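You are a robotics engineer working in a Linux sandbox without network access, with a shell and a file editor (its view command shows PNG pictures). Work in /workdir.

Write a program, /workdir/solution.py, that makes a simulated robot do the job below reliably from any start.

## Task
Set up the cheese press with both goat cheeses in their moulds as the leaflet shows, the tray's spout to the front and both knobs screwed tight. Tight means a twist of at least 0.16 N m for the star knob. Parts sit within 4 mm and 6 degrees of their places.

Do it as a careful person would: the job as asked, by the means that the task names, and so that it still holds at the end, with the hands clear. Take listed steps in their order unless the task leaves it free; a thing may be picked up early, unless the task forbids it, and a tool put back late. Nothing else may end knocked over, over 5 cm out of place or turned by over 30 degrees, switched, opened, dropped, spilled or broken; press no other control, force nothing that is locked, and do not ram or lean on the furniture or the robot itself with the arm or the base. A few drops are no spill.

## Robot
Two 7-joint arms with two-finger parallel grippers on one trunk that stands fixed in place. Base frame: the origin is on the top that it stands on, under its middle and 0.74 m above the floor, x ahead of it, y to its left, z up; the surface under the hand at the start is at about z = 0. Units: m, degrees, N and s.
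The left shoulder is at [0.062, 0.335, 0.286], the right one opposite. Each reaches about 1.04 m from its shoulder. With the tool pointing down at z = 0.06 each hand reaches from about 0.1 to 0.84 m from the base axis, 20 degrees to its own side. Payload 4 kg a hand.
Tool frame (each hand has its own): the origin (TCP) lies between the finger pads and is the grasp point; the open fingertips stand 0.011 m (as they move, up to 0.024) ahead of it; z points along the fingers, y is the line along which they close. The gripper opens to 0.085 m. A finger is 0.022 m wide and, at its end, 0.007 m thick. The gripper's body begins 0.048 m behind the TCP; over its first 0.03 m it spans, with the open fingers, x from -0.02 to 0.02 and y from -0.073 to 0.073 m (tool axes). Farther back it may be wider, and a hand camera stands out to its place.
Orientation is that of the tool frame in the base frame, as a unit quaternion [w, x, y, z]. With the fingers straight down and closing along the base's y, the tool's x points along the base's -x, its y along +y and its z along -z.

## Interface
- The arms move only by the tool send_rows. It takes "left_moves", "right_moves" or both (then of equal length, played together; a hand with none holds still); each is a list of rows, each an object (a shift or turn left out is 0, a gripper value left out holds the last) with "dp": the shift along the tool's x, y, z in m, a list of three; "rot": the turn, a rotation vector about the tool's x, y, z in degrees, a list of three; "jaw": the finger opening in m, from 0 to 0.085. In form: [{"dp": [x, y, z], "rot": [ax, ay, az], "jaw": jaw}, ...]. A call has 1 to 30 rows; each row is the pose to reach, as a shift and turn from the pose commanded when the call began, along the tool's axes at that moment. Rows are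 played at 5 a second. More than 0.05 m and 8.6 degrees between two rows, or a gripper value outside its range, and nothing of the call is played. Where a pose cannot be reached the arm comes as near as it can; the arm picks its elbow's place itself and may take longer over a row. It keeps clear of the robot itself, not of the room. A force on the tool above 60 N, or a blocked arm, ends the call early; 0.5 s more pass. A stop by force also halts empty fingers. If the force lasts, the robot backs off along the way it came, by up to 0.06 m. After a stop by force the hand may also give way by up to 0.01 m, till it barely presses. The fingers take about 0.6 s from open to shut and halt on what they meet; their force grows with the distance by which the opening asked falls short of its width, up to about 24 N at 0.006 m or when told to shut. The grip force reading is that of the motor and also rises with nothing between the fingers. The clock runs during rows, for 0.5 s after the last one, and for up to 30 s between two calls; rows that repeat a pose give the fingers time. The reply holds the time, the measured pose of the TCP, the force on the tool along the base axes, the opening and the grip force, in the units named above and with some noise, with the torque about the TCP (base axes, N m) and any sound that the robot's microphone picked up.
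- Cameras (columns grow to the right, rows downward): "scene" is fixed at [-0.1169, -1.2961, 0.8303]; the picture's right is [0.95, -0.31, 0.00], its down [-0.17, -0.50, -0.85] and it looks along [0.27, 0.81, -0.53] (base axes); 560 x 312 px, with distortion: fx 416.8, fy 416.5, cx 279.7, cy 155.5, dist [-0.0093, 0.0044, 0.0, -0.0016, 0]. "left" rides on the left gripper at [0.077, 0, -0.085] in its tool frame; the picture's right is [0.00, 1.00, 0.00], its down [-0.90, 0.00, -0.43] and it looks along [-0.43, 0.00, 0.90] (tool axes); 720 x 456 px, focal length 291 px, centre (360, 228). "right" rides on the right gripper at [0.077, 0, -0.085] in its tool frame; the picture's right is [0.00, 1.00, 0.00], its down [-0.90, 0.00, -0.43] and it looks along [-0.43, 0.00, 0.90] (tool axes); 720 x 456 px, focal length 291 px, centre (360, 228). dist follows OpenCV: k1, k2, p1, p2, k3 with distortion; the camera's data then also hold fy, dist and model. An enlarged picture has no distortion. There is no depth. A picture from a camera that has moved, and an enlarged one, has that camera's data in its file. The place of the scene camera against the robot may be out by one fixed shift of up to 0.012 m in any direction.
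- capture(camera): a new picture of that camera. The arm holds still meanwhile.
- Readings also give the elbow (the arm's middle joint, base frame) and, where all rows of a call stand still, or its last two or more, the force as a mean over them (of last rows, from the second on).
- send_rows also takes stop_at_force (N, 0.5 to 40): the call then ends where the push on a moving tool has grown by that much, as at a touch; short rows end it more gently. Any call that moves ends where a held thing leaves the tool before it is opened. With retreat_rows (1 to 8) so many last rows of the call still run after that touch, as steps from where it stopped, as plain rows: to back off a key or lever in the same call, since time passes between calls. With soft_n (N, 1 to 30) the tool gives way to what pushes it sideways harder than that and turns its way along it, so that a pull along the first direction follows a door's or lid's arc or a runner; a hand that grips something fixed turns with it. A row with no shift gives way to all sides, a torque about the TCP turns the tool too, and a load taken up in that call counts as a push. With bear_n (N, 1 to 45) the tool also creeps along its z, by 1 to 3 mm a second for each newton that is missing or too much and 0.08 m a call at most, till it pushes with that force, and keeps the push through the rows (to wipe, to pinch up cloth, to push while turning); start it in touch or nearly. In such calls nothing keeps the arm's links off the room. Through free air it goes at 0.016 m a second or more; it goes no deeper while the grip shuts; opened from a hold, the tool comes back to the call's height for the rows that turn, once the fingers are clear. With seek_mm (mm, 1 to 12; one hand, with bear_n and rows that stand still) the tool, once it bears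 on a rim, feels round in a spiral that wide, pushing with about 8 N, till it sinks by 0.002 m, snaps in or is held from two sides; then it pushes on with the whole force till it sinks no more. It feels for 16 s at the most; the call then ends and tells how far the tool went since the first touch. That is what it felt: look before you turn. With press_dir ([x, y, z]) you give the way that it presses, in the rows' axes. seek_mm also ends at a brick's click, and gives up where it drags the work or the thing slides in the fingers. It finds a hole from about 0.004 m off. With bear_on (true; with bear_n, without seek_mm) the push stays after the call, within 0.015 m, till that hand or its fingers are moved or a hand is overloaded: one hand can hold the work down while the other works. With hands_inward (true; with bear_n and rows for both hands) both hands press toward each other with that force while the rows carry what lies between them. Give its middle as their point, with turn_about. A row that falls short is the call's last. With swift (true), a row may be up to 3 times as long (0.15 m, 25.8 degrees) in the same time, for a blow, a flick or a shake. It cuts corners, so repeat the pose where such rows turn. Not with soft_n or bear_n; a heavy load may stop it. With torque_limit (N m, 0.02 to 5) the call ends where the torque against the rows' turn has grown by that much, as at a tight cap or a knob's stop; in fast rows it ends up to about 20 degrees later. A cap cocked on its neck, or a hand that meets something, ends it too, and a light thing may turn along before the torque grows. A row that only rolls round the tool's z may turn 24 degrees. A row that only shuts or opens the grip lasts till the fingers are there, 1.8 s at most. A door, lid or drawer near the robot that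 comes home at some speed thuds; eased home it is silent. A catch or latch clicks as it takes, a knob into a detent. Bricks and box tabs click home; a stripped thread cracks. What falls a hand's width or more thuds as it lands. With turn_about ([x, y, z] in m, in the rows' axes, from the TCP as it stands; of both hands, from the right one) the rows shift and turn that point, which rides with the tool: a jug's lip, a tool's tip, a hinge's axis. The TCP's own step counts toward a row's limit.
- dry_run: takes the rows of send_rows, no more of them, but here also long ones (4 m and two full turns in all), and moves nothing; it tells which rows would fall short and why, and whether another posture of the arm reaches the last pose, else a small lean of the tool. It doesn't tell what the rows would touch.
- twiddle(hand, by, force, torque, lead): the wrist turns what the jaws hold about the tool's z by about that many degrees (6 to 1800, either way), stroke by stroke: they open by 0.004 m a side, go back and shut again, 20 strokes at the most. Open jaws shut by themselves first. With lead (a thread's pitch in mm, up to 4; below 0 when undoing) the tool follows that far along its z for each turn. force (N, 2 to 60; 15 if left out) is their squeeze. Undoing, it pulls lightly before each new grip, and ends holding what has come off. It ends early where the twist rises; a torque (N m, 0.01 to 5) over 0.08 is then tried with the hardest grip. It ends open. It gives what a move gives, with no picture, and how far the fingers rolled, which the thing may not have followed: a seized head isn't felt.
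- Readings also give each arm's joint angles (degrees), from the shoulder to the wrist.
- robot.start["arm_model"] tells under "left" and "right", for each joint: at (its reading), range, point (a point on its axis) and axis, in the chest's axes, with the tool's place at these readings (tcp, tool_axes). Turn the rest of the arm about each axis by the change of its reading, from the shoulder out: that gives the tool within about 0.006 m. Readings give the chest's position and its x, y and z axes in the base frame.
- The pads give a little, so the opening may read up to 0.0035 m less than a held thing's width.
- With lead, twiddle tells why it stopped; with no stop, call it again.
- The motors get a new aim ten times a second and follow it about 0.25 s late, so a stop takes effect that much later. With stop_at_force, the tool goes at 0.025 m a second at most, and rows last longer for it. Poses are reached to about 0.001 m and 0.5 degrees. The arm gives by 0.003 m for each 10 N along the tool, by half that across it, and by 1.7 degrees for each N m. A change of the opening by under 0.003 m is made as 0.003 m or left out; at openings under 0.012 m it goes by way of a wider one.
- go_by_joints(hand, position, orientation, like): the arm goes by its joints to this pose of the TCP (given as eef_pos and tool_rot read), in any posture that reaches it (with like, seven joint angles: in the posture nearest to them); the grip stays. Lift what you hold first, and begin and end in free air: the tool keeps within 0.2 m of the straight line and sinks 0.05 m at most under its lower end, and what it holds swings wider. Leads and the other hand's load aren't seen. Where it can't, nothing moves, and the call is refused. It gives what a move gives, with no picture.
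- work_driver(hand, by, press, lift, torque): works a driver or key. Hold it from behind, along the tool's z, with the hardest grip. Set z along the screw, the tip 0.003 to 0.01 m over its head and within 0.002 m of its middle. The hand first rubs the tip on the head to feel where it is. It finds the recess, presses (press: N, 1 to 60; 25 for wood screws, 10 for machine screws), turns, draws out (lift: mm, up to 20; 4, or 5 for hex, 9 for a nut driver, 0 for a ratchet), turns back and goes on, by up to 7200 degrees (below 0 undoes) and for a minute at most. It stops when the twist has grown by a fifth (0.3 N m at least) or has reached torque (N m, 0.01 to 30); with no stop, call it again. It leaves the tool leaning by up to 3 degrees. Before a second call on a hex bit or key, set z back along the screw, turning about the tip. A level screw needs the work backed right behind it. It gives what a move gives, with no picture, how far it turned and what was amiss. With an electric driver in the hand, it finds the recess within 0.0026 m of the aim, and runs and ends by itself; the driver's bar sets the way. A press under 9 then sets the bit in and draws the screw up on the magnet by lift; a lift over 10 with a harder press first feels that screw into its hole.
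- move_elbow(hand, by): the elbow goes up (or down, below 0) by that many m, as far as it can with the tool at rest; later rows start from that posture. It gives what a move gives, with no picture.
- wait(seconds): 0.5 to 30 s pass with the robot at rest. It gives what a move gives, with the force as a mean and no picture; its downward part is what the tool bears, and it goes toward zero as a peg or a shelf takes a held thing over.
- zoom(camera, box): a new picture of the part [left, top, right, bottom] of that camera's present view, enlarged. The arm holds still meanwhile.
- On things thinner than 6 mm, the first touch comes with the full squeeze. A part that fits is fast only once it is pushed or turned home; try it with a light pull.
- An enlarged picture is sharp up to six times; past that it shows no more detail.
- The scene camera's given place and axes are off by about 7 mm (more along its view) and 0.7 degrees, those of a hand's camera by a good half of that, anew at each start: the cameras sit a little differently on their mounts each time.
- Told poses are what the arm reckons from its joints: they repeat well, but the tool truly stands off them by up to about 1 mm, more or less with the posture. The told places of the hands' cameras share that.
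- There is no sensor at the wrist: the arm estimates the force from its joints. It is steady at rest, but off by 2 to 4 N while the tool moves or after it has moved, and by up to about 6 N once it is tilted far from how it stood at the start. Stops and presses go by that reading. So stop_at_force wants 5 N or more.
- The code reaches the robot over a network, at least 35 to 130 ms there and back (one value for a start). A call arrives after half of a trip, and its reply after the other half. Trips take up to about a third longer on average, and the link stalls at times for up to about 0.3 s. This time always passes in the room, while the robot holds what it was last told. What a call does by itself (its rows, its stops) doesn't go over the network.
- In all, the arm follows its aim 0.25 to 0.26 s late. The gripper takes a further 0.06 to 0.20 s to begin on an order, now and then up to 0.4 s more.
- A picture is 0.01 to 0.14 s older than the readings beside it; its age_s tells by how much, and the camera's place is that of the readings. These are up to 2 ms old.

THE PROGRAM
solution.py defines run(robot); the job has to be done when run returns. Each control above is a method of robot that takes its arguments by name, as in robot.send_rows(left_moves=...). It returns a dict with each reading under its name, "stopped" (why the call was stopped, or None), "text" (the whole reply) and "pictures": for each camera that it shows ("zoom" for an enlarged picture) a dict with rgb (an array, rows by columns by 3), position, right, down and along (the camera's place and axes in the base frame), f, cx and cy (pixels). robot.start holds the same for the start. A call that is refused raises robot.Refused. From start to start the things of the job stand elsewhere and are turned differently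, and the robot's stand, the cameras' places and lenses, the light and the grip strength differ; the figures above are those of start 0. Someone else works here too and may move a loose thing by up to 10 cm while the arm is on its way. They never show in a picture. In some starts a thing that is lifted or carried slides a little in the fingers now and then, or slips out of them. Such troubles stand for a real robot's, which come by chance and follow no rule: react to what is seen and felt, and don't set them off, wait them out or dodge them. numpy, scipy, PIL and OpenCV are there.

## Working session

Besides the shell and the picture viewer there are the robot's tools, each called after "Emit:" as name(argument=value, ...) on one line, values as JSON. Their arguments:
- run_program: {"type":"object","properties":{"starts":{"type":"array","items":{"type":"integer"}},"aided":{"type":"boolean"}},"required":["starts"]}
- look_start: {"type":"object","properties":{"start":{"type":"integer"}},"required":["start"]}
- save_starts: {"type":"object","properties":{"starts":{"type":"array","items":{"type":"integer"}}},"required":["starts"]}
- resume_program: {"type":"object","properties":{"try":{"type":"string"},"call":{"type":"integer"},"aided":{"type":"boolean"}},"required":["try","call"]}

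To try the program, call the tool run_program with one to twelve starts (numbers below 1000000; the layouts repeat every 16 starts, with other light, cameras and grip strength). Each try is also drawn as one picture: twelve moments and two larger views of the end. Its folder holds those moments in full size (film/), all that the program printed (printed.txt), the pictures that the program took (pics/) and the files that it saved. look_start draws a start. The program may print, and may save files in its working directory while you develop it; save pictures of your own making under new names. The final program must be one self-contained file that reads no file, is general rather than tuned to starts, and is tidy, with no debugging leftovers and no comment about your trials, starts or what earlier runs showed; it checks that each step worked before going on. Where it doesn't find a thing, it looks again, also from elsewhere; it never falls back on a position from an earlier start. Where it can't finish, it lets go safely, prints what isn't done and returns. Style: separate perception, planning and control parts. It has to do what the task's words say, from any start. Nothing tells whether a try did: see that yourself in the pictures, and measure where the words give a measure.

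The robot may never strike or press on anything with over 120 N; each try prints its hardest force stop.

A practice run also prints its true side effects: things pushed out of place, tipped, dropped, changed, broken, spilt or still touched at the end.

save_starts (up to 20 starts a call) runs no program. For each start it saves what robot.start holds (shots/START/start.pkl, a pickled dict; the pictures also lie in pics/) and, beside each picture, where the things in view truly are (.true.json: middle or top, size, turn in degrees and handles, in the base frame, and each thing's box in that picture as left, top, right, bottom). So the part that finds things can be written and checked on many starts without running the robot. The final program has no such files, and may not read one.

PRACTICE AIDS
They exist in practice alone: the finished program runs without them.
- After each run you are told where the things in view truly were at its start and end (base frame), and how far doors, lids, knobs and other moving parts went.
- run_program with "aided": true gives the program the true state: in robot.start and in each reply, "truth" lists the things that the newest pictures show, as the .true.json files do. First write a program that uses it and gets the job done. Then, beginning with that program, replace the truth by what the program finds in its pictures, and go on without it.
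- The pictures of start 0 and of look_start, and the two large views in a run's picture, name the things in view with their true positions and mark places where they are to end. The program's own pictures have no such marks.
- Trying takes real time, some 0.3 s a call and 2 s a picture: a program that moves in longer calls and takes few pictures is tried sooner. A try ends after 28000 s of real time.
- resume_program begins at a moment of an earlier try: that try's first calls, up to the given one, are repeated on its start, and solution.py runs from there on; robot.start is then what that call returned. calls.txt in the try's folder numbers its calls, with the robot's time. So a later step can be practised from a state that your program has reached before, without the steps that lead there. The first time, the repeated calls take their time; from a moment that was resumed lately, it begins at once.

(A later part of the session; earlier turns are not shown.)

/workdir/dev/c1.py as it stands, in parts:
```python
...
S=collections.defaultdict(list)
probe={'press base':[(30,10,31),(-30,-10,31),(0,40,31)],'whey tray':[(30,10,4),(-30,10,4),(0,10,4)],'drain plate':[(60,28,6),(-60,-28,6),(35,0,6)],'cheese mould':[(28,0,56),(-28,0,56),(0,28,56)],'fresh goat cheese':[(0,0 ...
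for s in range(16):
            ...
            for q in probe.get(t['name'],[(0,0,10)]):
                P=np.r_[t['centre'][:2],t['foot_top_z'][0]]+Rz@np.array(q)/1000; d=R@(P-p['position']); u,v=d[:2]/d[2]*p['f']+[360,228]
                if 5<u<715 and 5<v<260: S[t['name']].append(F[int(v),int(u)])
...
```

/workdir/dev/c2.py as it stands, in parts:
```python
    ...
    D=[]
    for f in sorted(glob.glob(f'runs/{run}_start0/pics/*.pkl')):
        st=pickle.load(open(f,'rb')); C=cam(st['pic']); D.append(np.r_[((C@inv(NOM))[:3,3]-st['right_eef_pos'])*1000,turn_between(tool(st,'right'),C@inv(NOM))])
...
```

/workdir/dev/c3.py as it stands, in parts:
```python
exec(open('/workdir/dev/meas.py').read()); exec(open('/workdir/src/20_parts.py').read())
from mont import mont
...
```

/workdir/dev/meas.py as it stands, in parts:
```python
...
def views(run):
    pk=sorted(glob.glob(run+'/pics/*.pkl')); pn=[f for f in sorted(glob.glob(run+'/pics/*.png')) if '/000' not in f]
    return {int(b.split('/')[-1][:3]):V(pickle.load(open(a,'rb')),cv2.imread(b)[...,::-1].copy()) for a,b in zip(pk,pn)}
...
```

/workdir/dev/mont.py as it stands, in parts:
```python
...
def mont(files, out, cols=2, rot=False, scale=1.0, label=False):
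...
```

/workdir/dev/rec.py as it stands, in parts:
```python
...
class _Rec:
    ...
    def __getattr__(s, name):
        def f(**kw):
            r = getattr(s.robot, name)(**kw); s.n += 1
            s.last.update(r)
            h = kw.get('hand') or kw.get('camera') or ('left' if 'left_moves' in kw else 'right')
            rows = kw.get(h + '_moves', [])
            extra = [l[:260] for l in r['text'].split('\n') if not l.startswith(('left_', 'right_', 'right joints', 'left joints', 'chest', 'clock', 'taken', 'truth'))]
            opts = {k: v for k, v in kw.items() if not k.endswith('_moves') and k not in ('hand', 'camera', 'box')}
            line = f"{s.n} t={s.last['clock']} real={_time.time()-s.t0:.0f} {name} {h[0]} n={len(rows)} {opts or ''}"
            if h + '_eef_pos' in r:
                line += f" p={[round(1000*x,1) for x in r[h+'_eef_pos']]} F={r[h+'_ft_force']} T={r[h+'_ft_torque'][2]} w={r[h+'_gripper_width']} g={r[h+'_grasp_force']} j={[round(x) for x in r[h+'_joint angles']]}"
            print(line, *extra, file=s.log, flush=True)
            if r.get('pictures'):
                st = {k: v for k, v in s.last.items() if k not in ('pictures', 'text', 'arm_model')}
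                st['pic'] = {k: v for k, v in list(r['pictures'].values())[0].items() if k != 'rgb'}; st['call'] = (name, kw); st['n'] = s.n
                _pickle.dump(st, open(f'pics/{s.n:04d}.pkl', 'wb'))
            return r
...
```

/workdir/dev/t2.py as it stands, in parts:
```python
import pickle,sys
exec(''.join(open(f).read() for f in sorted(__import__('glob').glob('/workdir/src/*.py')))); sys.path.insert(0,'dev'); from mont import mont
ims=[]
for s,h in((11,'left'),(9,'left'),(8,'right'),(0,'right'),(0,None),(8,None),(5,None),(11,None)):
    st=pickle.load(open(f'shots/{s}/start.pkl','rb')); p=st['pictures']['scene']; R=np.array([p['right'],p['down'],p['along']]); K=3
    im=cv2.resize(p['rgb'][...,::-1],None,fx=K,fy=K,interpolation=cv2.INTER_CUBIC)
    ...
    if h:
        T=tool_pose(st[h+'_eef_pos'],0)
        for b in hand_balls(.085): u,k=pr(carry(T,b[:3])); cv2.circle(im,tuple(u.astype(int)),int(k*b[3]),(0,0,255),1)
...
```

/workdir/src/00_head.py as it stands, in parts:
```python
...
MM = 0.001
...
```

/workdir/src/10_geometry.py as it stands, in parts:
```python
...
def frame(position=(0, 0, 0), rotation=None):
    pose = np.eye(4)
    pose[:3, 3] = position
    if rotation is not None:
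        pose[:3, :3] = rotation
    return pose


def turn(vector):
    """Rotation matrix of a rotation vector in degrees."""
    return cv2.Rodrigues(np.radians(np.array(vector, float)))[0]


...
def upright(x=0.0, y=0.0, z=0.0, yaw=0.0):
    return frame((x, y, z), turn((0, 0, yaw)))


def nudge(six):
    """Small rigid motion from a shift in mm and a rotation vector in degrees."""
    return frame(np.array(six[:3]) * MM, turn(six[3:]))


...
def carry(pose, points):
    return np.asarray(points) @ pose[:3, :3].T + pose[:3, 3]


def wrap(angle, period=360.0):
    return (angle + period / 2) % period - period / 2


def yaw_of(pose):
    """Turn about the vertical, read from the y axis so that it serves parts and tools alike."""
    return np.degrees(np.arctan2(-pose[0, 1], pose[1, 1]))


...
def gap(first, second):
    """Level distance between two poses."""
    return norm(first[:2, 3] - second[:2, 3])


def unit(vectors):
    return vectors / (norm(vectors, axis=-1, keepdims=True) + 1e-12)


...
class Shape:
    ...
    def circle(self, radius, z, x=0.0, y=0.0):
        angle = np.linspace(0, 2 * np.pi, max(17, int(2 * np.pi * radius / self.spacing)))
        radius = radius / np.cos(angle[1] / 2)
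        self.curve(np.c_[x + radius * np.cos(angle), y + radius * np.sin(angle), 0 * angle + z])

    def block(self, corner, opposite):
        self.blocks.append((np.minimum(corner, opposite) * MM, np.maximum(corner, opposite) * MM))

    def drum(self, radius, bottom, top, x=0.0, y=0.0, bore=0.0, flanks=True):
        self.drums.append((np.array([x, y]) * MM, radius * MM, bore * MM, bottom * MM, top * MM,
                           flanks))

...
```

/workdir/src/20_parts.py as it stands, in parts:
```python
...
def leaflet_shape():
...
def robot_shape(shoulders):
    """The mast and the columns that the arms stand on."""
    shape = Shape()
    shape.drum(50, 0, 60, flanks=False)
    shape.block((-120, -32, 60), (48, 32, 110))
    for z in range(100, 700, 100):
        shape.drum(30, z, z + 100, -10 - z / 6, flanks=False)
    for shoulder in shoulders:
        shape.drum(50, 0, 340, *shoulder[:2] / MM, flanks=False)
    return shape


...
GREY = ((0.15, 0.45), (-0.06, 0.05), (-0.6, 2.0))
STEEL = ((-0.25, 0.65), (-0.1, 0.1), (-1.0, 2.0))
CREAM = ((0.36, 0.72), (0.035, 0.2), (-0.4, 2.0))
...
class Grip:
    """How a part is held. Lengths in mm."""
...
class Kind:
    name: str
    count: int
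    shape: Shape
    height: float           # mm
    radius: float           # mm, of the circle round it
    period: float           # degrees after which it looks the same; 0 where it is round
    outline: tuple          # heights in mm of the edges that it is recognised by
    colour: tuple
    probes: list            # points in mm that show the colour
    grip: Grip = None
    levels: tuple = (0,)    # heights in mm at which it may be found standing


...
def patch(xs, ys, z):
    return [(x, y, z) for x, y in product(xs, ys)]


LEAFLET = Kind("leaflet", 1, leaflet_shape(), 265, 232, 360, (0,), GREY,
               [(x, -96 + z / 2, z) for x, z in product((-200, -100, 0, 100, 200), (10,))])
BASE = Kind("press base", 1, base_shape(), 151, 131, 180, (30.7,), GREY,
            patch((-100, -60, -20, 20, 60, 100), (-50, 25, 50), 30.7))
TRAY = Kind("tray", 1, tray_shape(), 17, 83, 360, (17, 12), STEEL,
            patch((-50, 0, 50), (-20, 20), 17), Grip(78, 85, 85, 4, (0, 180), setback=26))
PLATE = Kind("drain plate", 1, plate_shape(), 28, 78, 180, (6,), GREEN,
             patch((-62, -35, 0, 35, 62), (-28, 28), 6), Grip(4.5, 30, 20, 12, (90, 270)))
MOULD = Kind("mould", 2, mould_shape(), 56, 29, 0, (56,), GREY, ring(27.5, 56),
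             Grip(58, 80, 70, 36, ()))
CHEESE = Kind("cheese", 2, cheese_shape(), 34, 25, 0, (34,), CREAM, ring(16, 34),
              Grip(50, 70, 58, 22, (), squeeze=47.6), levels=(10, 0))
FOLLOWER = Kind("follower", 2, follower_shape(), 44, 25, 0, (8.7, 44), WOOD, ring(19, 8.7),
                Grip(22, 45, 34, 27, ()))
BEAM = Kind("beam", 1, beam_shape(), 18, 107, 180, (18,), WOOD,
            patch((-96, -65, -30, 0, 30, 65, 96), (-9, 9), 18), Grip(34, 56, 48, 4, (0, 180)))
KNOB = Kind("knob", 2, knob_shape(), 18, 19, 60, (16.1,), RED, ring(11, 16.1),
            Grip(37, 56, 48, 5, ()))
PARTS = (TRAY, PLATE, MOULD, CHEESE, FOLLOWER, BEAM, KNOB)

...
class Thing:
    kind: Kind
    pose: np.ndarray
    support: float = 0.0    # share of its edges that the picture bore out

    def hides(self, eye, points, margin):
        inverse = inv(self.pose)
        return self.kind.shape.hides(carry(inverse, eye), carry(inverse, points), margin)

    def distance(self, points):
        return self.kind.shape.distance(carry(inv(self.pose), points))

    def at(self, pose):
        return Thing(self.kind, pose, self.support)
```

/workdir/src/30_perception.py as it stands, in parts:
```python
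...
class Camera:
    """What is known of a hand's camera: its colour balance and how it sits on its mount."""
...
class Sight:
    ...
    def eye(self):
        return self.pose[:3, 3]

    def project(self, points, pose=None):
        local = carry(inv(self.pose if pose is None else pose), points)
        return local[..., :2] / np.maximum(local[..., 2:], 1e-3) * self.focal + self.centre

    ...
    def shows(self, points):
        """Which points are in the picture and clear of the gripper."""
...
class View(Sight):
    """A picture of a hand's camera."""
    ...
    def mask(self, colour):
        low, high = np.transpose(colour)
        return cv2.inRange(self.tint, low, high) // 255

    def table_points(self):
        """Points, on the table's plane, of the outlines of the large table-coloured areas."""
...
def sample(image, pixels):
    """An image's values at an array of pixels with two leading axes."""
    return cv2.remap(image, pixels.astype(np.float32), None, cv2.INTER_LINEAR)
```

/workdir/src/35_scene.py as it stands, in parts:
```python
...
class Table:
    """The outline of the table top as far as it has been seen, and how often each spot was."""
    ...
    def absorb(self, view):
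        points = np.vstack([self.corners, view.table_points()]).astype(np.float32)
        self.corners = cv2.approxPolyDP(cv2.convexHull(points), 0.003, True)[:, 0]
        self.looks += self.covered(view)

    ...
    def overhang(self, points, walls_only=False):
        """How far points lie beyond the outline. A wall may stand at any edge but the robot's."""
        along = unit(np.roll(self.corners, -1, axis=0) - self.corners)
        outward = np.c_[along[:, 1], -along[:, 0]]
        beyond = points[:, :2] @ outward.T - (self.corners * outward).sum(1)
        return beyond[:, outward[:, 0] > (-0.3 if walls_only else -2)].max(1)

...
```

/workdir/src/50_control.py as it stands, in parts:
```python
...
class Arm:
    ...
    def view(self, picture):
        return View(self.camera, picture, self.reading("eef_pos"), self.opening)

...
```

View /workdir/dev/a.png

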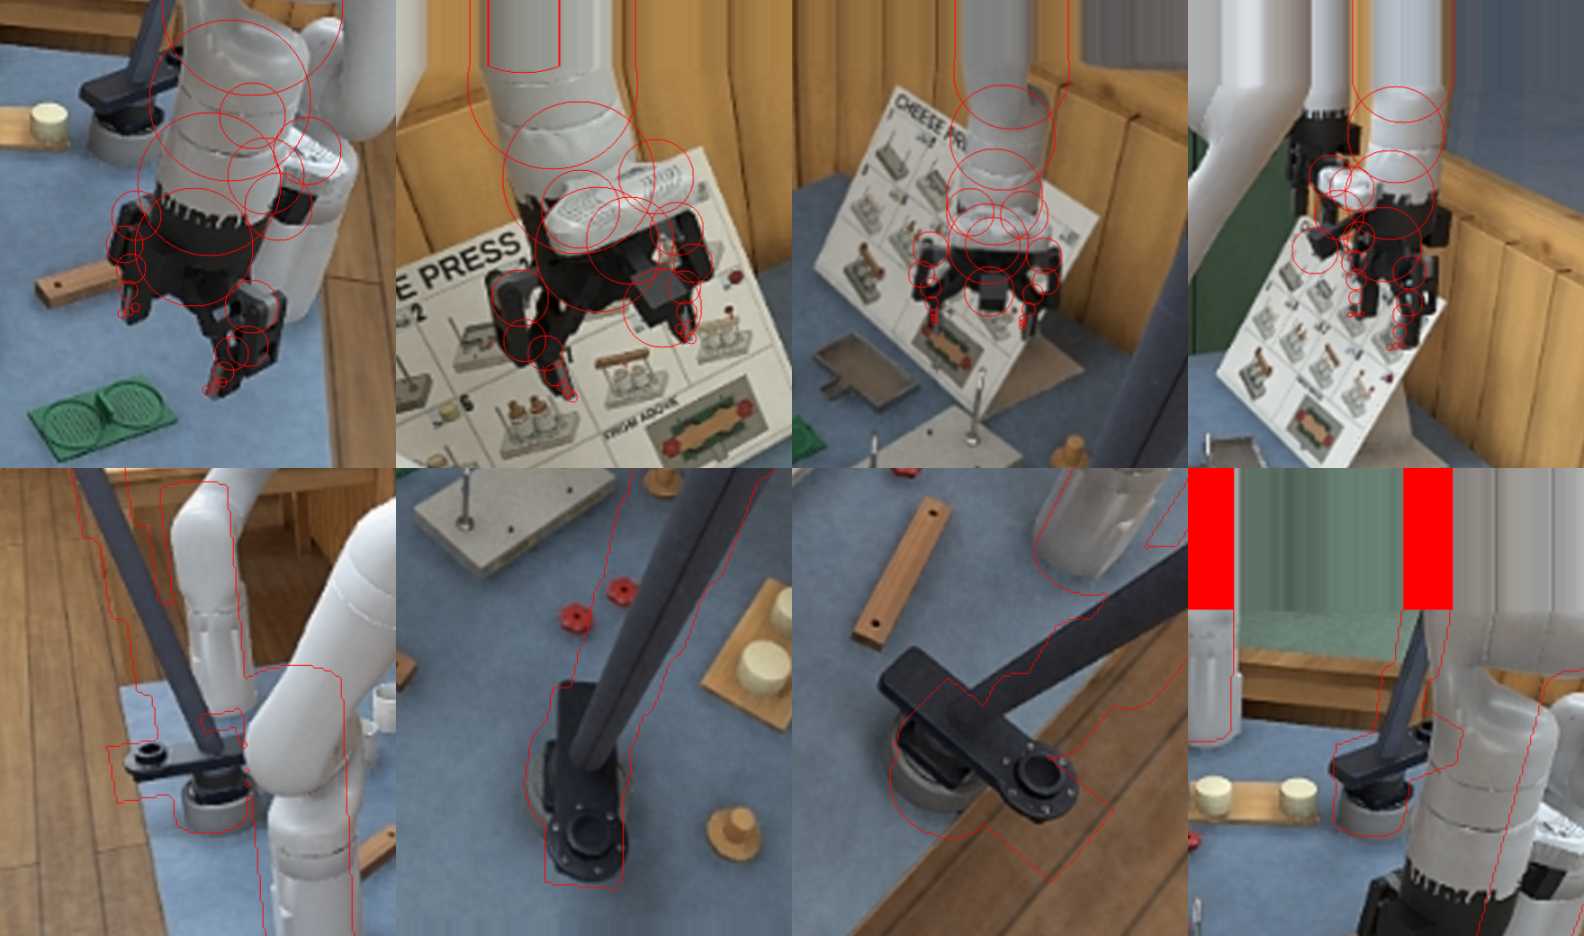

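```bash
cd /workdir; python3 - <<'E'
s=open('src/20_parts.py').read()
s=s.replace("shape.block((-120, -32, 60), (48, 32, 110))","shape.block((-110, -28, 60), (62, 28, 118))").replace("shape.drum(30, z, z + 100, -10 - z / 6, flanks=False)","shape.drum(28, z, z + 100, 10 - z / 5, flanks=False)")
open('src/20_parts.py','w').write(s)
E
cat > src/32_fit.py <<'E'

# ----------------------------------------------------------------------------
# Perception: fitting models to pictures
# ----------------------------------------------------------------------------

STEP = 0.5  # pixels between the samples across an edge


def unhidden(view, points, things, margin=0.5 * MM):
    seen = view.shows(points)
    for thing in things:
        seen[seen] = ~thing.hides(view.eye, points[seen], margin)
    return seen


class Edges:
    """The visible edges of some things, and where the picture has edges near them."""

    def __init__(self, view, things, others, reach):
        points, tangents, self.total = [], [], 0
        for thing in things:
            local, along = thing.kind.shape.edges(carry(inv(thing.pose), view.eye))
            placed = carry(thing.pose, local)
            seen = unhidden(view, placed, [other for other in things + others if other is not thing])
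            points.append(placed[seen])
            tangents.append(along[seen] @ thing.pose[:3, :3].T)
            self.total += len(local)
        self.view = view
        self.points = np.vstack(points)
        self.pixels = view.project(self.points)
        along = unit(view.project(self.points + 1e-4 * np.vstack(tangents)) - self.pixels)
        self.normals = np.c_[-along[:, 1], along[:, 0]]
        self.steps = np.arange(-np.ceil(reach), np.ceil(reach) + STEP / 2, STEP)
        if len(self.points):
            self.weights, self.offsets = self.peaks(along)

    def peaks(self, along):
        """For each sample across each edge: how clearly an edge peaks there, and just where."""
        pixels = self.pixels[:, None] + self.steps[:, None] * self.normals[:, None]
        right, down = (sample(slope, pixels) for slope in self.view.slopes)
        across, aslant = (norm(right * way[:, None, :1] + down * way[:, None, 1:], axis=2)
                          for way in (self.normals, along))
        before, after = np.roll(across, 2, axis=1), np.roll(across, -2, axis=1)
        peak = (across >= np.roll(across, 1, axis=1)) & (across > np.roll(across, -1, axis=1))
        peak &= (across > before) & (across > after) & (across > 1.7 * aslant)
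        peak[:, :2] = peak[:, -2:] = False
        clear = np.maximum(across - 2 * self.view.grain, 0)
        bend = np.minimum(before - 2 * across + after, -1e-9)
        return peak * clear / (clear + 0.012), self.steps + STEP * (before - after) / bend

    def shift_by(self, motion):
        """How far each edge moves along its normal when the things make this motion."""
        return ((self.view.project(carry(motion, self.points)) - self.pixels) * self.normals).sum(1)

    def agreement(self, shifts, blur):
        """For each row of shifts, how well the shifted edges meet the picture's."""
        spread = np.exp(-0.5 * ((self.steps[:, None] - self.steps) / blur) ** 2)
        near = np.minimum(self.weights @ spread, 1)
        index = np.clip(np.rint((shifts - self.steps[0]) / STEP), 0, len(self.steps) - 1)
        return near[np.arange(len(self.points)), index.astype(int)].mean(-1)

    def nearest(self, blur):
        """The offset of the picture's edge that belongs to each point, and its weight."""
        merit = self.weights * np.exp(-0.5 * (self.offsets / blur) ** 2)
        pick = np.arange(len(self.points)), merit.argmax(1)
        return self.offsets[pick] * (merit[pick] > 0), merit[pick]


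@dataclass
class Fit:
    pose: np.ndarray
    support: float      # share of the visible edges that the picture bears out
    visible: float      # share of the edges that are in view
    edges: Edges = None


def fit(view, things, spread, others=()):
    """Moves the things, as one body, till their edges meet the picture's.

    `spread` is the uncertainty of the first thing's pose in its own axes, in mm and degrees.
    """
    guess, spread, others = things[0].pose, np.array(spread, float), list(others)
    pixel = view.focal * MM / max(norm(guess[:3, 3] - view.eye), 0.05)
    size = max(norm(spread[:3]), np.radians(norm(spread[3:])) * things[0].kind.radius) * pixel
    random = np.random.default_rng(0)
    change = np.zeros(6)

    def motion(six):
        return guess @ nudge(six) @ inv(guess)

    def edges_at(six, reach):
        edges = Edges(view, [thing.at(motion(six) @ thing.pose) for thing in things], others, reach)
        if len(edges.points) < 12:
            return edges, None
        undo = inv(motion(six))
        return edges, np.transpose([edges.shift_by(motion(six + 0.1 * axis) @ undo) / 0.1
                                    for axis in np.eye(6)])

    for scale in (1.0, 0.4, 0.15):
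        edges, slopes = edges_at(change, 3 * scale * size + 3)
        if slopes is None:
            return Fit(guess, 0.0, 0.0)
        trials = random.normal(size=(3000, 6)) * spread * scale
        trials[0] = 0
        score = edges.agreement(trials @ slopes.T, max(0.2 * scale * size, 0.6))
        change = change + trials[np.argmax(score - 0.004 * (((change + trials) / spread) ** 2).sum(1))]
    for blur in (1.5, 1.0, 0.8, 0.8):
        edges, slopes = edges_at(change, 4)
        if slopes is None:
            return Fit(guess, 0.0, 0.0)
        offsets, weights = edges.nearest(blur)
        change = change + np.linalg.solve((slopes.T * weights) @ slopes + np.diag(spread ** -2.0),
                                          slopes.T @ (weights * offsets) - change / spread ** 2)
    return Fit(guess @ nudge(change), weights.mean(), len(weights) / edges.total, edges)


def colour_share(view, thing, others=()):
    """Share of a thing's visible probe points that have its colour."""
    points = carry(thing.pose, np.array(thing.kind.probes) * MM)
    points = points[unhidden(view, points, others)]
    if not len(points):
        return 0.0
    return float(sample(view.mask(thing.kind.colour).astype(np.float32),
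                        view.project(points)[None]).mean())


# ----------------------------------------------------------------------------
# Perception: finding parts on the table
# ----------------------------------------------------------------------------

BINS = 12  # directions of edges


class Plan:
    """A picture as seen from straight above, on level planes, over a stretch of the table."""

    def __init__(self, view, low, high, cell):
        self.view, self.low, self.cell = view, np.array(low), cell
        axes = [np.arange(start, end, cell) for start, end in zip(low, high)]
        self.spots = np.stack(np.meshgrid(*axes, indexing="ij"), -1)
        self.layers = {}

    def pixels(self, z):
        return self.view.project(np.dstack([self.spots, np.full(self.spots.shape[:2], z)]))

    def colour(self, colour, z):
        pixels = self.pixels(z)
        shown = sample(self.view.open_part, pixels) > 0
        return np.where(shown, sample(self.view.mask(colour), pixels), 0.45).astype(np.float32)

    def edges(self, z):
        """For each direction, how clearly an edge of that direction runs near each spot."""
        if z not in self.layers:
            pixels = self.pixels(z)
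            flat = sample(self.view.image, pixels)
            x, y = (cv2.Sobel(flat, -1, *order) / 8 for order in ((0, 1), (1, 0)))
            double = (x * x - y * y).sum(2) + 2j * (x * y).sum(2)
            clear = np.maximum(np.sqrt(np.abs(double)) - 2 * self.view.grain, 0)
            clear, angle = clear / (clear + 0.03), np.angle(double)
            shown = cv2.erode(sample(self.view.open_part, pixels), np.ones((3, 3))) > 0
            layers = [clear * np.maximum(np.cos(angle - 2 * np.pi * index / BINS), 0) ** 4
                      for index in range(BINS)]
            self.layers[z] = [cv2.blur(np.where(shown, layer, 0.2).astype(np.float32), (2, 2),
                                       anchor=(0, 0)) for layer in layers]
        return self.layers[z]

    def gather(self, layers, offsets):
        """At each spot, the mean over the layers of their values at the offsets from it."""
        total = np.zeros(self.spots.shape[:2], np.float32)
        rows, columns = total.shape
        for layer, (down, right) in zip(layers, offsets.astype(int)):
            if abs(down) < rows and abs(right) < columns:
                total[max(-down, 0):rows - max(down, 0), max(-right, 0):columns - max(right, 0)] += \
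                    layer[max(down, 0):rows + min(down, 0), max(right, 0):columns + min(right, 0)]
        return total / len(offsets)

    def proposals(self, kind, level, count):
        """The likeliest poses of a part that stands at this level."""
        shape = kind.shape
        chosen = np.flatnonzero(np.isin((shape.points[:, 2] / MM).round(1), kind.outline))
        chosen = chosen[np.linspace(0, len(chosen) - 1, 56).astype(int)]
        points, tangents = shape.points[chosen], shape.tangents[chosen]
        probes = np.array(kind.probes) * MM
        paint = self.colour(kind.colour, level + probes[0, 2])
        turns = np.arange(0, kind.period or 1, np.degrees(1.5 * self.cell / (kind.radius * MM)))
        best = np.zeros(self.spots.shape[:2], np.float32)
        best_yaw = np.zeros_like(best)
        for yaw in turns:
            turned = turn((0, 0, yaw))[:, :].T
            along = tangents @ turned
            bins = np.rint(np.arctan2(along[:, 0], -along[:, 1]) / np.pi * BINS).astype(int) % BINS
            layers = [self.edges(round(level + z, 4))[index] for z, index in zip(points[:, 2], bins)]
            score = self.gather(layers, np.floor((points @ turned)[:, :2] / self.cell))
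            score *= self.gather([paint] * len(probes), np.rint((probes @ turned)[:, :2] / self.cell))
            best_yaw[score > best] = yaw
            best = np.maximum(best, score)
        poses = []
        for _ in range(count):
            spot = np.unravel_index(best.argmax(), best.shape)
            if best[spot] > 0.16:
                poses.append(upright(*self.spots[spot], level, best_yaw[spot]))
            best[norm(self.spots - self.spots[spot], axis=2) < 0.02] = 0
        return poses


def settle(view, thing, others=(), doubt=3.0):
    """Fits a thing that stands upright at a known level. `doubt` is that of its place, in mm."""
    depth = 0.6 if view.camera.calibrated else 4.0
    swing = np.degrees(doubt / thing.kind.radius) if thing.kind.period else 0.01
    result = fit(view, [thing], (doubt, doubt, depth, 0.15, 0.15, swing), others)
    middle = carry(result.pose, (0, 0, max(thing.kind.outline[0], 1) * MM))
    rise = thing.pose[2, 3] - result.pose[2, 3]
    spot = middle + (view.eye - middle) * rise / (view.eye[2] - middle[2])
    result.seen_pose = result.pose
    result.pose = upright(*spot[:2], thing.pose[2, 3], yaw_of(result.pose))
    return result
E
cat > dev/ds.py <<'E'
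import pickle,sys,glob,json,time,re
exec(''.join(open(f).read() for f in sorted(glob.glob('/workdir/src/*.py')))); sys.path.insert(0,'/workdir/dev'); from mont import mont
def _dbg(*a): print('#',*a)
np.set_printoptions(precision=2,suppress=True,linewidth=170)
NAMES={'press base':BASE,'whey tray':TRAY,'drain plate':PLATE,'cheese mould':MOULD,'fresh goat cheese':CHEESE,'wooden follower':FOLLOWER,'press beam':BEAM,'star knob':KNOB,'leaflet':LEAFLET}
def truth_things(lists):
    T={}
    for l in lists:
        for t in l or []:
            if t['name'] in NAMES:
                p=upright(*t['centre'][:2],t['foot_top_z'][0],t['yaw'])
                if t['name']=='whey tray': p=p@frame((0,.0165,0))
                T[(t['name'],tuple(t['centre']))]=Thing(NAMES[t['name']],p)
    return list(T.values())
def load(run):
    st=pickle.load(open(run+'/start.pkl','rb')); cams={h:Camera(st['pictures'][h]) for h in('left','right')}
    V={}
    def mk(h,pic,r):
        v=View(cams[h],pic,r[h+'_eef_pos'],r[h+'_gripper_width']); v.rgb=pic['rgb']; v.st=r; v.hand=h; return v
    for k,h in((-1,'left'),(0,'right')): V[k]=mk(h,st['pictures'][h],st)
    pk=sorted(glob.glob(run+'/pics/*.pkl')); pn=sorted([f for f in glob.glob(run+'/pics/*.png') if '/000_' not in f],key=lambda f:int(f.split('/')[-1].split('_')[0]))
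    for a,b in zip(pk,pn):
        r=pickle.load(open(a,'rb')); V[r['n']]=mk(r['call'][1]['camera'],dict(r['pic'],rgb=cv2.imread(b)[...,::-1].copy()),r)
    return st,cams,V
def draw(v,things,im=None,col=(0,0,255),k=1):
    if im is None: im=cv2.resize(v.rgb[...,::-1],None,fx=k,fy=k,interpolation=cv2.INTER_CUBIC)
    for t in things:
        P,_=t.kind.shape.edges(carry(inv(t.pose),v.eye))
        for u in (v.project(carry(t.pose,P))+.5)*k-.5:
            if np.abs(u).max()<5000: cv2.circle(im,tuple(int(x) for x in np.round(u*8)),6,col,-1,16,3)
    return im
def survey_runs(): return {int(r.split('start')[1]):r for r in glob.glob('/workdir/runs/01[01]_start*')}
E
cat > dev/t3.py <<'E'
exec(open('/workdir/dev/ds.py').read())
rows=[]
for s,run in sorted(survey_runs().items()):
    if len(sys.argv)>1 and str(s) not in sys.argv[1:]: continue
    st,cams,V=load(run); TT=truth_things([v.st.get('truth') for v in V.values()])
    table=Table([np.array([.06,.33]),np.array([.06,-.33])])
    for v in V.values(): table.absorb(v)
    t0=time.time()
    for n,v in V.items():
        P=v.table_points(); plan=Plan(v,np.maximum(P.min(0)-.05,v.eye[:2]-.6),np.minimum(P.max(0)+.05,v.eye[:2]+.6),0.003)
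        for kind in (BASE,)+PARTS:
            got=[]
            for level in kind.levels:
                for pose in plan.proposals(kind,level*MM,kind.count+2):
                    r=settle(v,Thing(kind,pose)); t=Thing(kind,r.pose); c=colour_share(v,Thing(kind,r.seen_pose))
                    m=min([x for x in TT if x.kind is kind],key=lambda x:gap(x.pose,t.pose)); d=gap(m.pose,t.pose); a=abs(wrap(yaw_of(m.pose)-yaw_of(t.pose),kind.period or 1))
                    ok=d<.016 and (a<6 or kind is KNOB)
                    rows.append((s,n,kind.name,level,ok,d*1000,a,r.support,r.visible,c,table.overhang(t.pose[None,:3,3])[0],t.pose,gap(t.pose,v.pose)/v.eye[2])); 
                    if ok: got.append(m)
            for m in TT:
                if m.kind is kind and m not in got:
                    P,_=kind.shape.edges(carry(inv(m.pose),v.eye)); vis=unhidden(v,carry(m.pose,P),[x for x in TT if x is not m]).mean()
                    if vis>.7: print('miss',s,n,kind.name,round(vis,2),round(gap(m.pose,v.pose)/v.eye[2],2),'col',round(colour_share(v,m),2))
    print(s,round(time.time()-t0,1),end='; ')
pickle.dump(rows,open('dev/rows.pkl','wb'))
for kind in (BASE,)+PARTS:
    for ok in(True,False):
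        R=np.array([r[5:10] for r in rows if r[2]==kind.name and r[4]==ok and r[10]<0 and r[8]>.5 and r[9]>.5])
        if len(R): print('\n',kind.name,ok,len(R),'sup',np.percentile(R[:,2],[0,5,25,50,90,100]),'col',np.percentile(R[:,4],[5,50,95]),'err',np.percentile(R[:,0],[50,95]),end='')
E
timeout 550 python3 dev/t3.py 0 1 4 5 8 11
```

```text
miss 0 3 tray 0.75 0.73 col 1.0
0 9.5; miss 1 6 drain plate 0.94 1.08 col 0.97
miss 1 6 follower 1.0 1.32 col 0.0
1 11.2; 4 9.4; miss 5 6 follower 1.0 1.6 col 0.62
miss 5 6 knob 0.74 1.42 col 0.59
5 10.7; 8 10.4; 11 11.4; 
 press base True 19 sup [0.32 0.38 0.76 0.79 0.83 0.85] col [0.94 1.   1.  ] err [ 3.99 13.92]
 press base False 51 sup [0.1  0.14 0.24 0.31 0.38 0.47] col [0.78 0.92 1.  ] err [274.52 616.24]
 tray True 12 sup [0.63 0.65 0.67 0.69 0.78 0.78] col [1. 1. 1.] err [ 6.41 10.84]
 tray False 78 sup [0.21 0.24 0.28 0.31 0.42 0.57] col [1. 1. 1.] err [266.21 913.37]
 drain plate True 19 sup [0.37 0.39 0.49 0.68 0.74 0.78] col [0.79 1.   1.  ] err [ 5.   14.06]
 drain plate False 27 sup [0.28 0.32 0.36 0.4  0.47 0.54] col [0.73 0.8  0.88] err [25.87 38.74]
 mould True 24 sup [0.29 0.64 0.7  0.74 0.76 0.77] col [0.8  0.93 1.  ] err [ 7.33 10.67]
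 mould False 79 sup [0.14 0.16 0.2  0.26 0.34 0.4 ] col [0.62 0.92 1.  ] err [278.28 789.81]
 cheese True 64 sup [0.22 0.28 0.62 0.66 0.75 0.78] col [0.96 1.   1.  ] err [ 6.33 13.96]
 cheese False 31 sup [0.17 0.19 0.26 0.3  0.4  0.66] col [0.57 0.94 1.  ] err [ 30.36 800.67]
 follower True 26 sup [0.66 0.68 0.71 0.75 0.81 0.85] col [1. 1. 1.] err [4.47 7.49]
 follower False 41 sup [0.15 0.16 0.18 0.2  0.28 0.82] col [0.62 0.92 1.  ] err [236.73 470.23]
 beam True 12 sup [0.6  0.6  0.88 0.89 0.92 0.92] col [0.86 1.   1.  ] err [ 7.27 13.37]
 beam False 29 sup [0.33 0.35 0.4  0.55 0.58 0.68] col [0.82 0.86 1.  ] err [ 29.48 713.64]
 knob True 28 sup [0.26 0.8  0.83 0.88 0.9  0.91] col [1. 1. 1.] err [ 5.35 10.72]
 knob False 4 sup [0.33 0.33 0.33 0.35 0.66 0.78] col [0.53 0.8  1.  ] err [240.71 456.96]
```

```bash
cd /workdir; python3 - <<'E'
s=open('src/20_parts.py').read()
s=s.replace('''    probes: list            # points in mm that show the colour
    grip: Grip = None
''','''    probes: list            # points in mm that show the colour
    grip: Grip = None
    blanks: list = ()       # points in mm that do not show it
''')
i=s.index('LEAFLET = Kind'); j=s.index('BASE = Kind')
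s=s[:i]+'''def on_leaflet(xs, heights):
    return [(x, -96 + z / 2, z) for x, z in product(xs, heights)]


LEAFLET = Kind("leaflet", 1, leaflet_shape(), 265, 232, 360, (0,), PAPER,
               on_leaflet((-200, -100, 0, 100, 200), (10, 70, 130, 190)),
               blanks=on_leaflet((-222, 222), (10, 70, 130, 190))
               + patch((-200, -100, 0, 100, 200), (-108,), 0))
'''+s[j:]
s=s.replace("STEEL = (","PAPER = ((0.15, 0.5), (-0.06, 0.06), (0.0, 2.0))\nSTEEL = (")
s=s.replace('''(-9, 9), 18), Grip(34, 56, 48, 4, (0, 180)))''','''(-9, 9), 18), Grip(34, 56, 48, 4, (0, 180)),
            blanks=patch((-85, 85), (0,), 18) + patch((-60, 60), (-36, 36), 9))''')
open('src/20_parts.py','w').write(s)

s=open('src/32_fit.py').read()
i=s.index('def colour_share'); j=s.index('# ------',i)
s=s[:i]+'''def colour_share(view, thing, others=()):
    """How well a thing has its colour where it should, and lacks it where it should not."""
    mask, share = view.mask(thing.kind.colour).astype(np.float32), 1.0
    for wanted, probes in ((1, thing.kind.probes), (0, thing.kind.blanks)):
        points = carry(thing.pose, np.reshape(probes, (-1, 3)) * MM)
        points = points[unhidden(view, points, others)]
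        if len(points):
            share *= 1 - np.abs(sample(mask, view.project(points)[None]) - wanted).mean()
        elif wanted:
            return 0.0
    return share


'''+s[j:]
i=s.index('    def colour(self, colour, z):'); j=s.index('    def edges(self, z):')
s=s[:i]+'''    def colour(self, colour, z, wanted):
        """Where the colour is, or where it is not; undecided where the picture does not tell."""
        if (colour, z, wanted) not in self.layers:
            pixels = self.pixels(z)
            shown = sample(self.view.open_part, pixels) > 0
            right = sample(self.view.mask(colour), pixels) == wanted
            self.layers[colour, z, wanted] = np.where(shown, right, 0.5).astype(np.float32)
        return self.layers[colour, z, wanted]

'''+s[j:]
s=s.replace('''        probes = np.array(kind.probes) * MM
        paint = self.colour(kind.colour, level + probes[0, 2])
''','''        paints = [(np.array(probes) * MM,
                   [self.colour(kind.colour, level + z * MM, wanted) for _, _, z in probes])
                  for wanted, probes in ((1, kind.probes), (0, kind.blanks)) if probes]
''')
s=s.replace('''            score *= self.gather([paint] * len(probes), np.rint((probes @ turned)[:, :2] / self.cell))
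''','''            for probes, layers in paints:
                score *= self.gather(layers, np.rint((probes @ turned)[:, :2] / self.cell))
''').replace("turn((0, 0, yaw))[:, :].T","turn((0, 0, yaw)).T").replace("best[spot] > 0.16","best[spot] > 0.12")
i=s.index('def settle(')
s=s[:i]+'''def settle(view, thing, others=(), doubt=3.0):
    """Fits a thing that stands upright at a known level; None if the picture does not bear it out.

    `doubt` is that of its place, in mm.
    """
    kind = thing.kind
    depth = 0.6 if view.camera.calibrated else 4.0
    swing = np.degrees(doubt / kind.radius) if kind.period else 0.01
    result = fit(view, [thing], (doubt, doubt, depth, 0.15, 0.15, swing), others)
    colour = colour_share(view, thing.at(result.pose), others)
    if result.support < 0.5 or result.visible < (0.25 if kind is LEAFLET else 0.5) or colour < 0.5:
        return None
    middle = carry(result.pose, (0, 0, kind.outline[0] * MM))
    rise = thing.pose[2, 3] - result.pose[2, 3]
    spot = middle + (view.eye - middle) * rise / (view.eye[2] - middle[2])
    return Thing(kind, upright(*spot[:2], thing.pose[2, 3], yaw_of(result.pose)),
                 result.support * min(result.visible + 0.2, 1))


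def overlap(first, second):
    """Whether two things would have to share some space."""
    def core(thing):
        points = thing.kind.shape.points * (0.6, 0.6, 0)
        return carry(thing.pose, np.vstack([points, (0, 0, 0)]) + (0, 0, 0.003))

    return (gap(first.pose, second.pose) < 0.03 or first.distance(core(second)).min() < 0
            or second.distance(core(first)).min() < 0)


def detect(view, kinds, table, others):
    """The things of these kinds that a picture shows standing on the table."""
    around = 1.2 * view.eye[2] + 0.1
    low = np.maximum(table.corners.min(0) - 0.1, view.eye[:2] - around)
    high = np.minimum(table.corners.max(0) + 0.1, view.eye[:2] + around)
    if (high - low).min() < 0.05:
        return []
    plan = Plan(view, low, high, 0.003)
    found = []
    for kind in kinds:
        search = Plan(view, low, high, 0.007) if kind is LEAFLET else plan
        for level in kind.levels:
            for pose in search.proposals(kind, level * MM, kind.count + 2):
                if table.overhang(pose[None, :3, 3])[0] < (0.1 if kind is LEAFLET else 0):
                    found.append(settle(view, Thing(kind, pose), others, search.cell / MM))
    kept = []
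    for thing in sorted(filter(None, found), key=lambda thing: -thing.merit):
        if not any(overlap(thing, other) for other in kept):
            kept.append(thing)
    return kept
'''
open('src/32_fit.py','w').write(s)
s=open('src/20_parts.py').read()
s=s.replace("    support: float = 0.0    # share of its edges that the picture bore out","    merit: float = 0.0      # how well a picture bore it out").replace("Thing(self.kind, pose, self.support)","Thing(self.kind, pose, self.merit)")
s=s.replace('''PARTS = (TRAY''','''ROBOT = Kind("robot", 1, None, 700, 400, 360, (), GREY, [])
PARTS = (TRAY''') if 0 else s
open('src/20_parts.py','w').write(s)
E
cat > dev/t3.py <<'E'
exec(open('/workdir/dev/ds.py').read())
ims=[]; M={}
SH=[np.array([.06,.33]),np.array([.06,-.33])]
robot=Thing(Kind('robot',1,robot_shape(SH),0,0,0,(),GREY,[]),np.eye(4))
for s,run in sorted(survey_runs().items()):
    if len(sys.argv)>1 and str(s) not in sys.argv[1:]: continue
    st,cams,V=load(run); TT=truth_things([v.st.get('truth') for v in V.values()])
    table=Table(SH); table.absorb(V[-1]); table.absorb(V[0])
    t0=time.time(); seen=set()
    for n,v in V.items():
        table.absorb(v); got=[]
        for t in detect(v,(LEAFLET,BASE)+PARTS,table,[robot]):
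            C=[x for x in TT if x.kind is t.kind]
            if not C: print('notruth',s,n,t.kind.name,t.pose[:2,3],round(yaw_of(t.pose)),round(t.merit,2)); continue
            m=min(C,key=lambda x:gap(x.pose,t.pose)); d=gap(m.pose,t.pose); a=abs(wrap(yaw_of(m.pose)-yaw_of(t.pose),t.kind.period or 1))
            if d<.025 and (a<6 or t.kind is KNOB): got.append(m); seen.add(m); M.setdefault(t.kind.name,[]).append(t.merit)
            else:
                print('FALSE',s,n,t.kind.name,t.pose[:2,3],round(d*1000),round(a),round(t.merit,2)); ims.append(cv2.getRectSubPix(draw(v,[t]),(300,220),tuple(v.project(t.pose[:3,3]))))
        for m in TT:
            if m not in got:
                P,_=m.kind.shape.edges(carry(inv(m.pose),v.eye)); vis=unhidden(v,carry(m.pose,P),[x for x in TT if x is not m]+[robot]).mean()
                if vis>.75 and gap(m.pose,v.pose)/v.eye[2]<1.2:
                    r=fit(v,[m],(6,6,5,.2,.2,2 if m.kind.period else .01),[robot])
                    print('miss',s,n,m.kind.name,round(vis,2),round(gap(m.pose,v.pose)/v.eye[2],2),'sup',round(r.support,2),'col',round(colour_share(v,m.at(r.pose)),2)); ims.append(cv2.getRectSubPix(draw(v,[m.at(r.pose)],col=(0,255,0)),(300,220),tuple(v.project(m.pose[:3,3]))))
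    print(s,round(time.time()-t0,1),'never:',[m.kind.name for m in TT if m not in seen])
print({k:np.percentile(v,[0,25,50,100]) for k,v in M.items()})
if ims: mont(ims[:30],'dev/a.png',6)
E
timeout 550 python3 dev/t3.py
```

```text
FALSE 0 0 leaflet [0.61 0.11] 39 0 0.43
FALSE 0 3 tray [ 0.58 -0.03] 168 76 0.52
miss 0 3 tray 0.75 0.73 sup 0.64 col 1.0
0 14.8 never: []
FALSE 1 -1 tray [0.68 0.1 ] 233 23 0.44
miss 1 6 drain plate 0.94 1.08 sup 0.41 col 1.0
1 15.3 never: []
2 13.7 never: []
FALSE 3 0 leaflet [0.71 0.04] 118 0 0.43
miss 3 6 drain plate 0.93 0.97 sup 0.7 col 1.0
3 14.4 never: ['drain plate']
4 13.2 never: []
FALSE 5 -1 press base [ 0.4 -0.1] 40 0 0.39
5 14.0 never: []
notruth 6 -1 leaflet [0.72 0.07] -53 0.39
notruth 6 6 leaflet [0.67 0.02] -143 0.39
6 16.1 never: []
7 13.7 never: []
FALSE 8 0 leaflet [ 0.66 -0.01] 111 0 0.4
FALSE 8 6 tray [0.54 0.8 ] 633 90 0.41
8 13.5 never: ['follower', 'leaflet']
FALSE 9 3 leaflet [0.65 0.03] 107 91 0.28
9 13.9 never: ['drain plate']
FALSE 10 0 leaflet [0.7 0.1] 65 0 0.45
miss 10 3 tray 1.0 0.61 sup 0.56 col 1.0
10 14.2 never: []
notruth 11 3 leaflet [0.86 0.15] -137 0.58
11 14.9 never: []
FALSE 12 -1 leaflet [0.68 0.15] 34 0 0.48
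12 14.8 never: []
13 15.2 never: ['drain plate']
miss 14 6 cheese 1.0 0.46 sup 0.6 col 0.0
miss 14 6 cheese 1.0 0.37 sup 0.68 col 0.38
miss 14 9 drain plate 1.0 0.29 sup 0.57 col 1.0
14 14.5 never: ['drain plate']
FALSE 15 0 cheese [ 0.51 -0.62] 28 0 0.39
FALSE 15 0 leaflet [0.67 0.13] 87 1 0.38
15 15.5 never: []
{'drain plate': array([0.51, 0.62, 0.67, 0.76]), 'tray': array([0.48, 0.65, 0.68, 0.8 ]), 'leaflet': array([0.46, 0.56, 0.6 , 0.67]), 'follower': array([0.58, 0.7 , 0.74, 0.87]), 'press base': array([0.41, 0.74, 0.77, 0.85]), 'cheese': array([0.49, 0.64, 0.69, 0.8 ]), 'beam': array([0.62, 0.84, 0.88, 0.92]), 'knob': array([0.7 , 0.84, 0.87, 0.92]), 'mould': array([0.44, 0.64, 0.7 , 0.77])}
```

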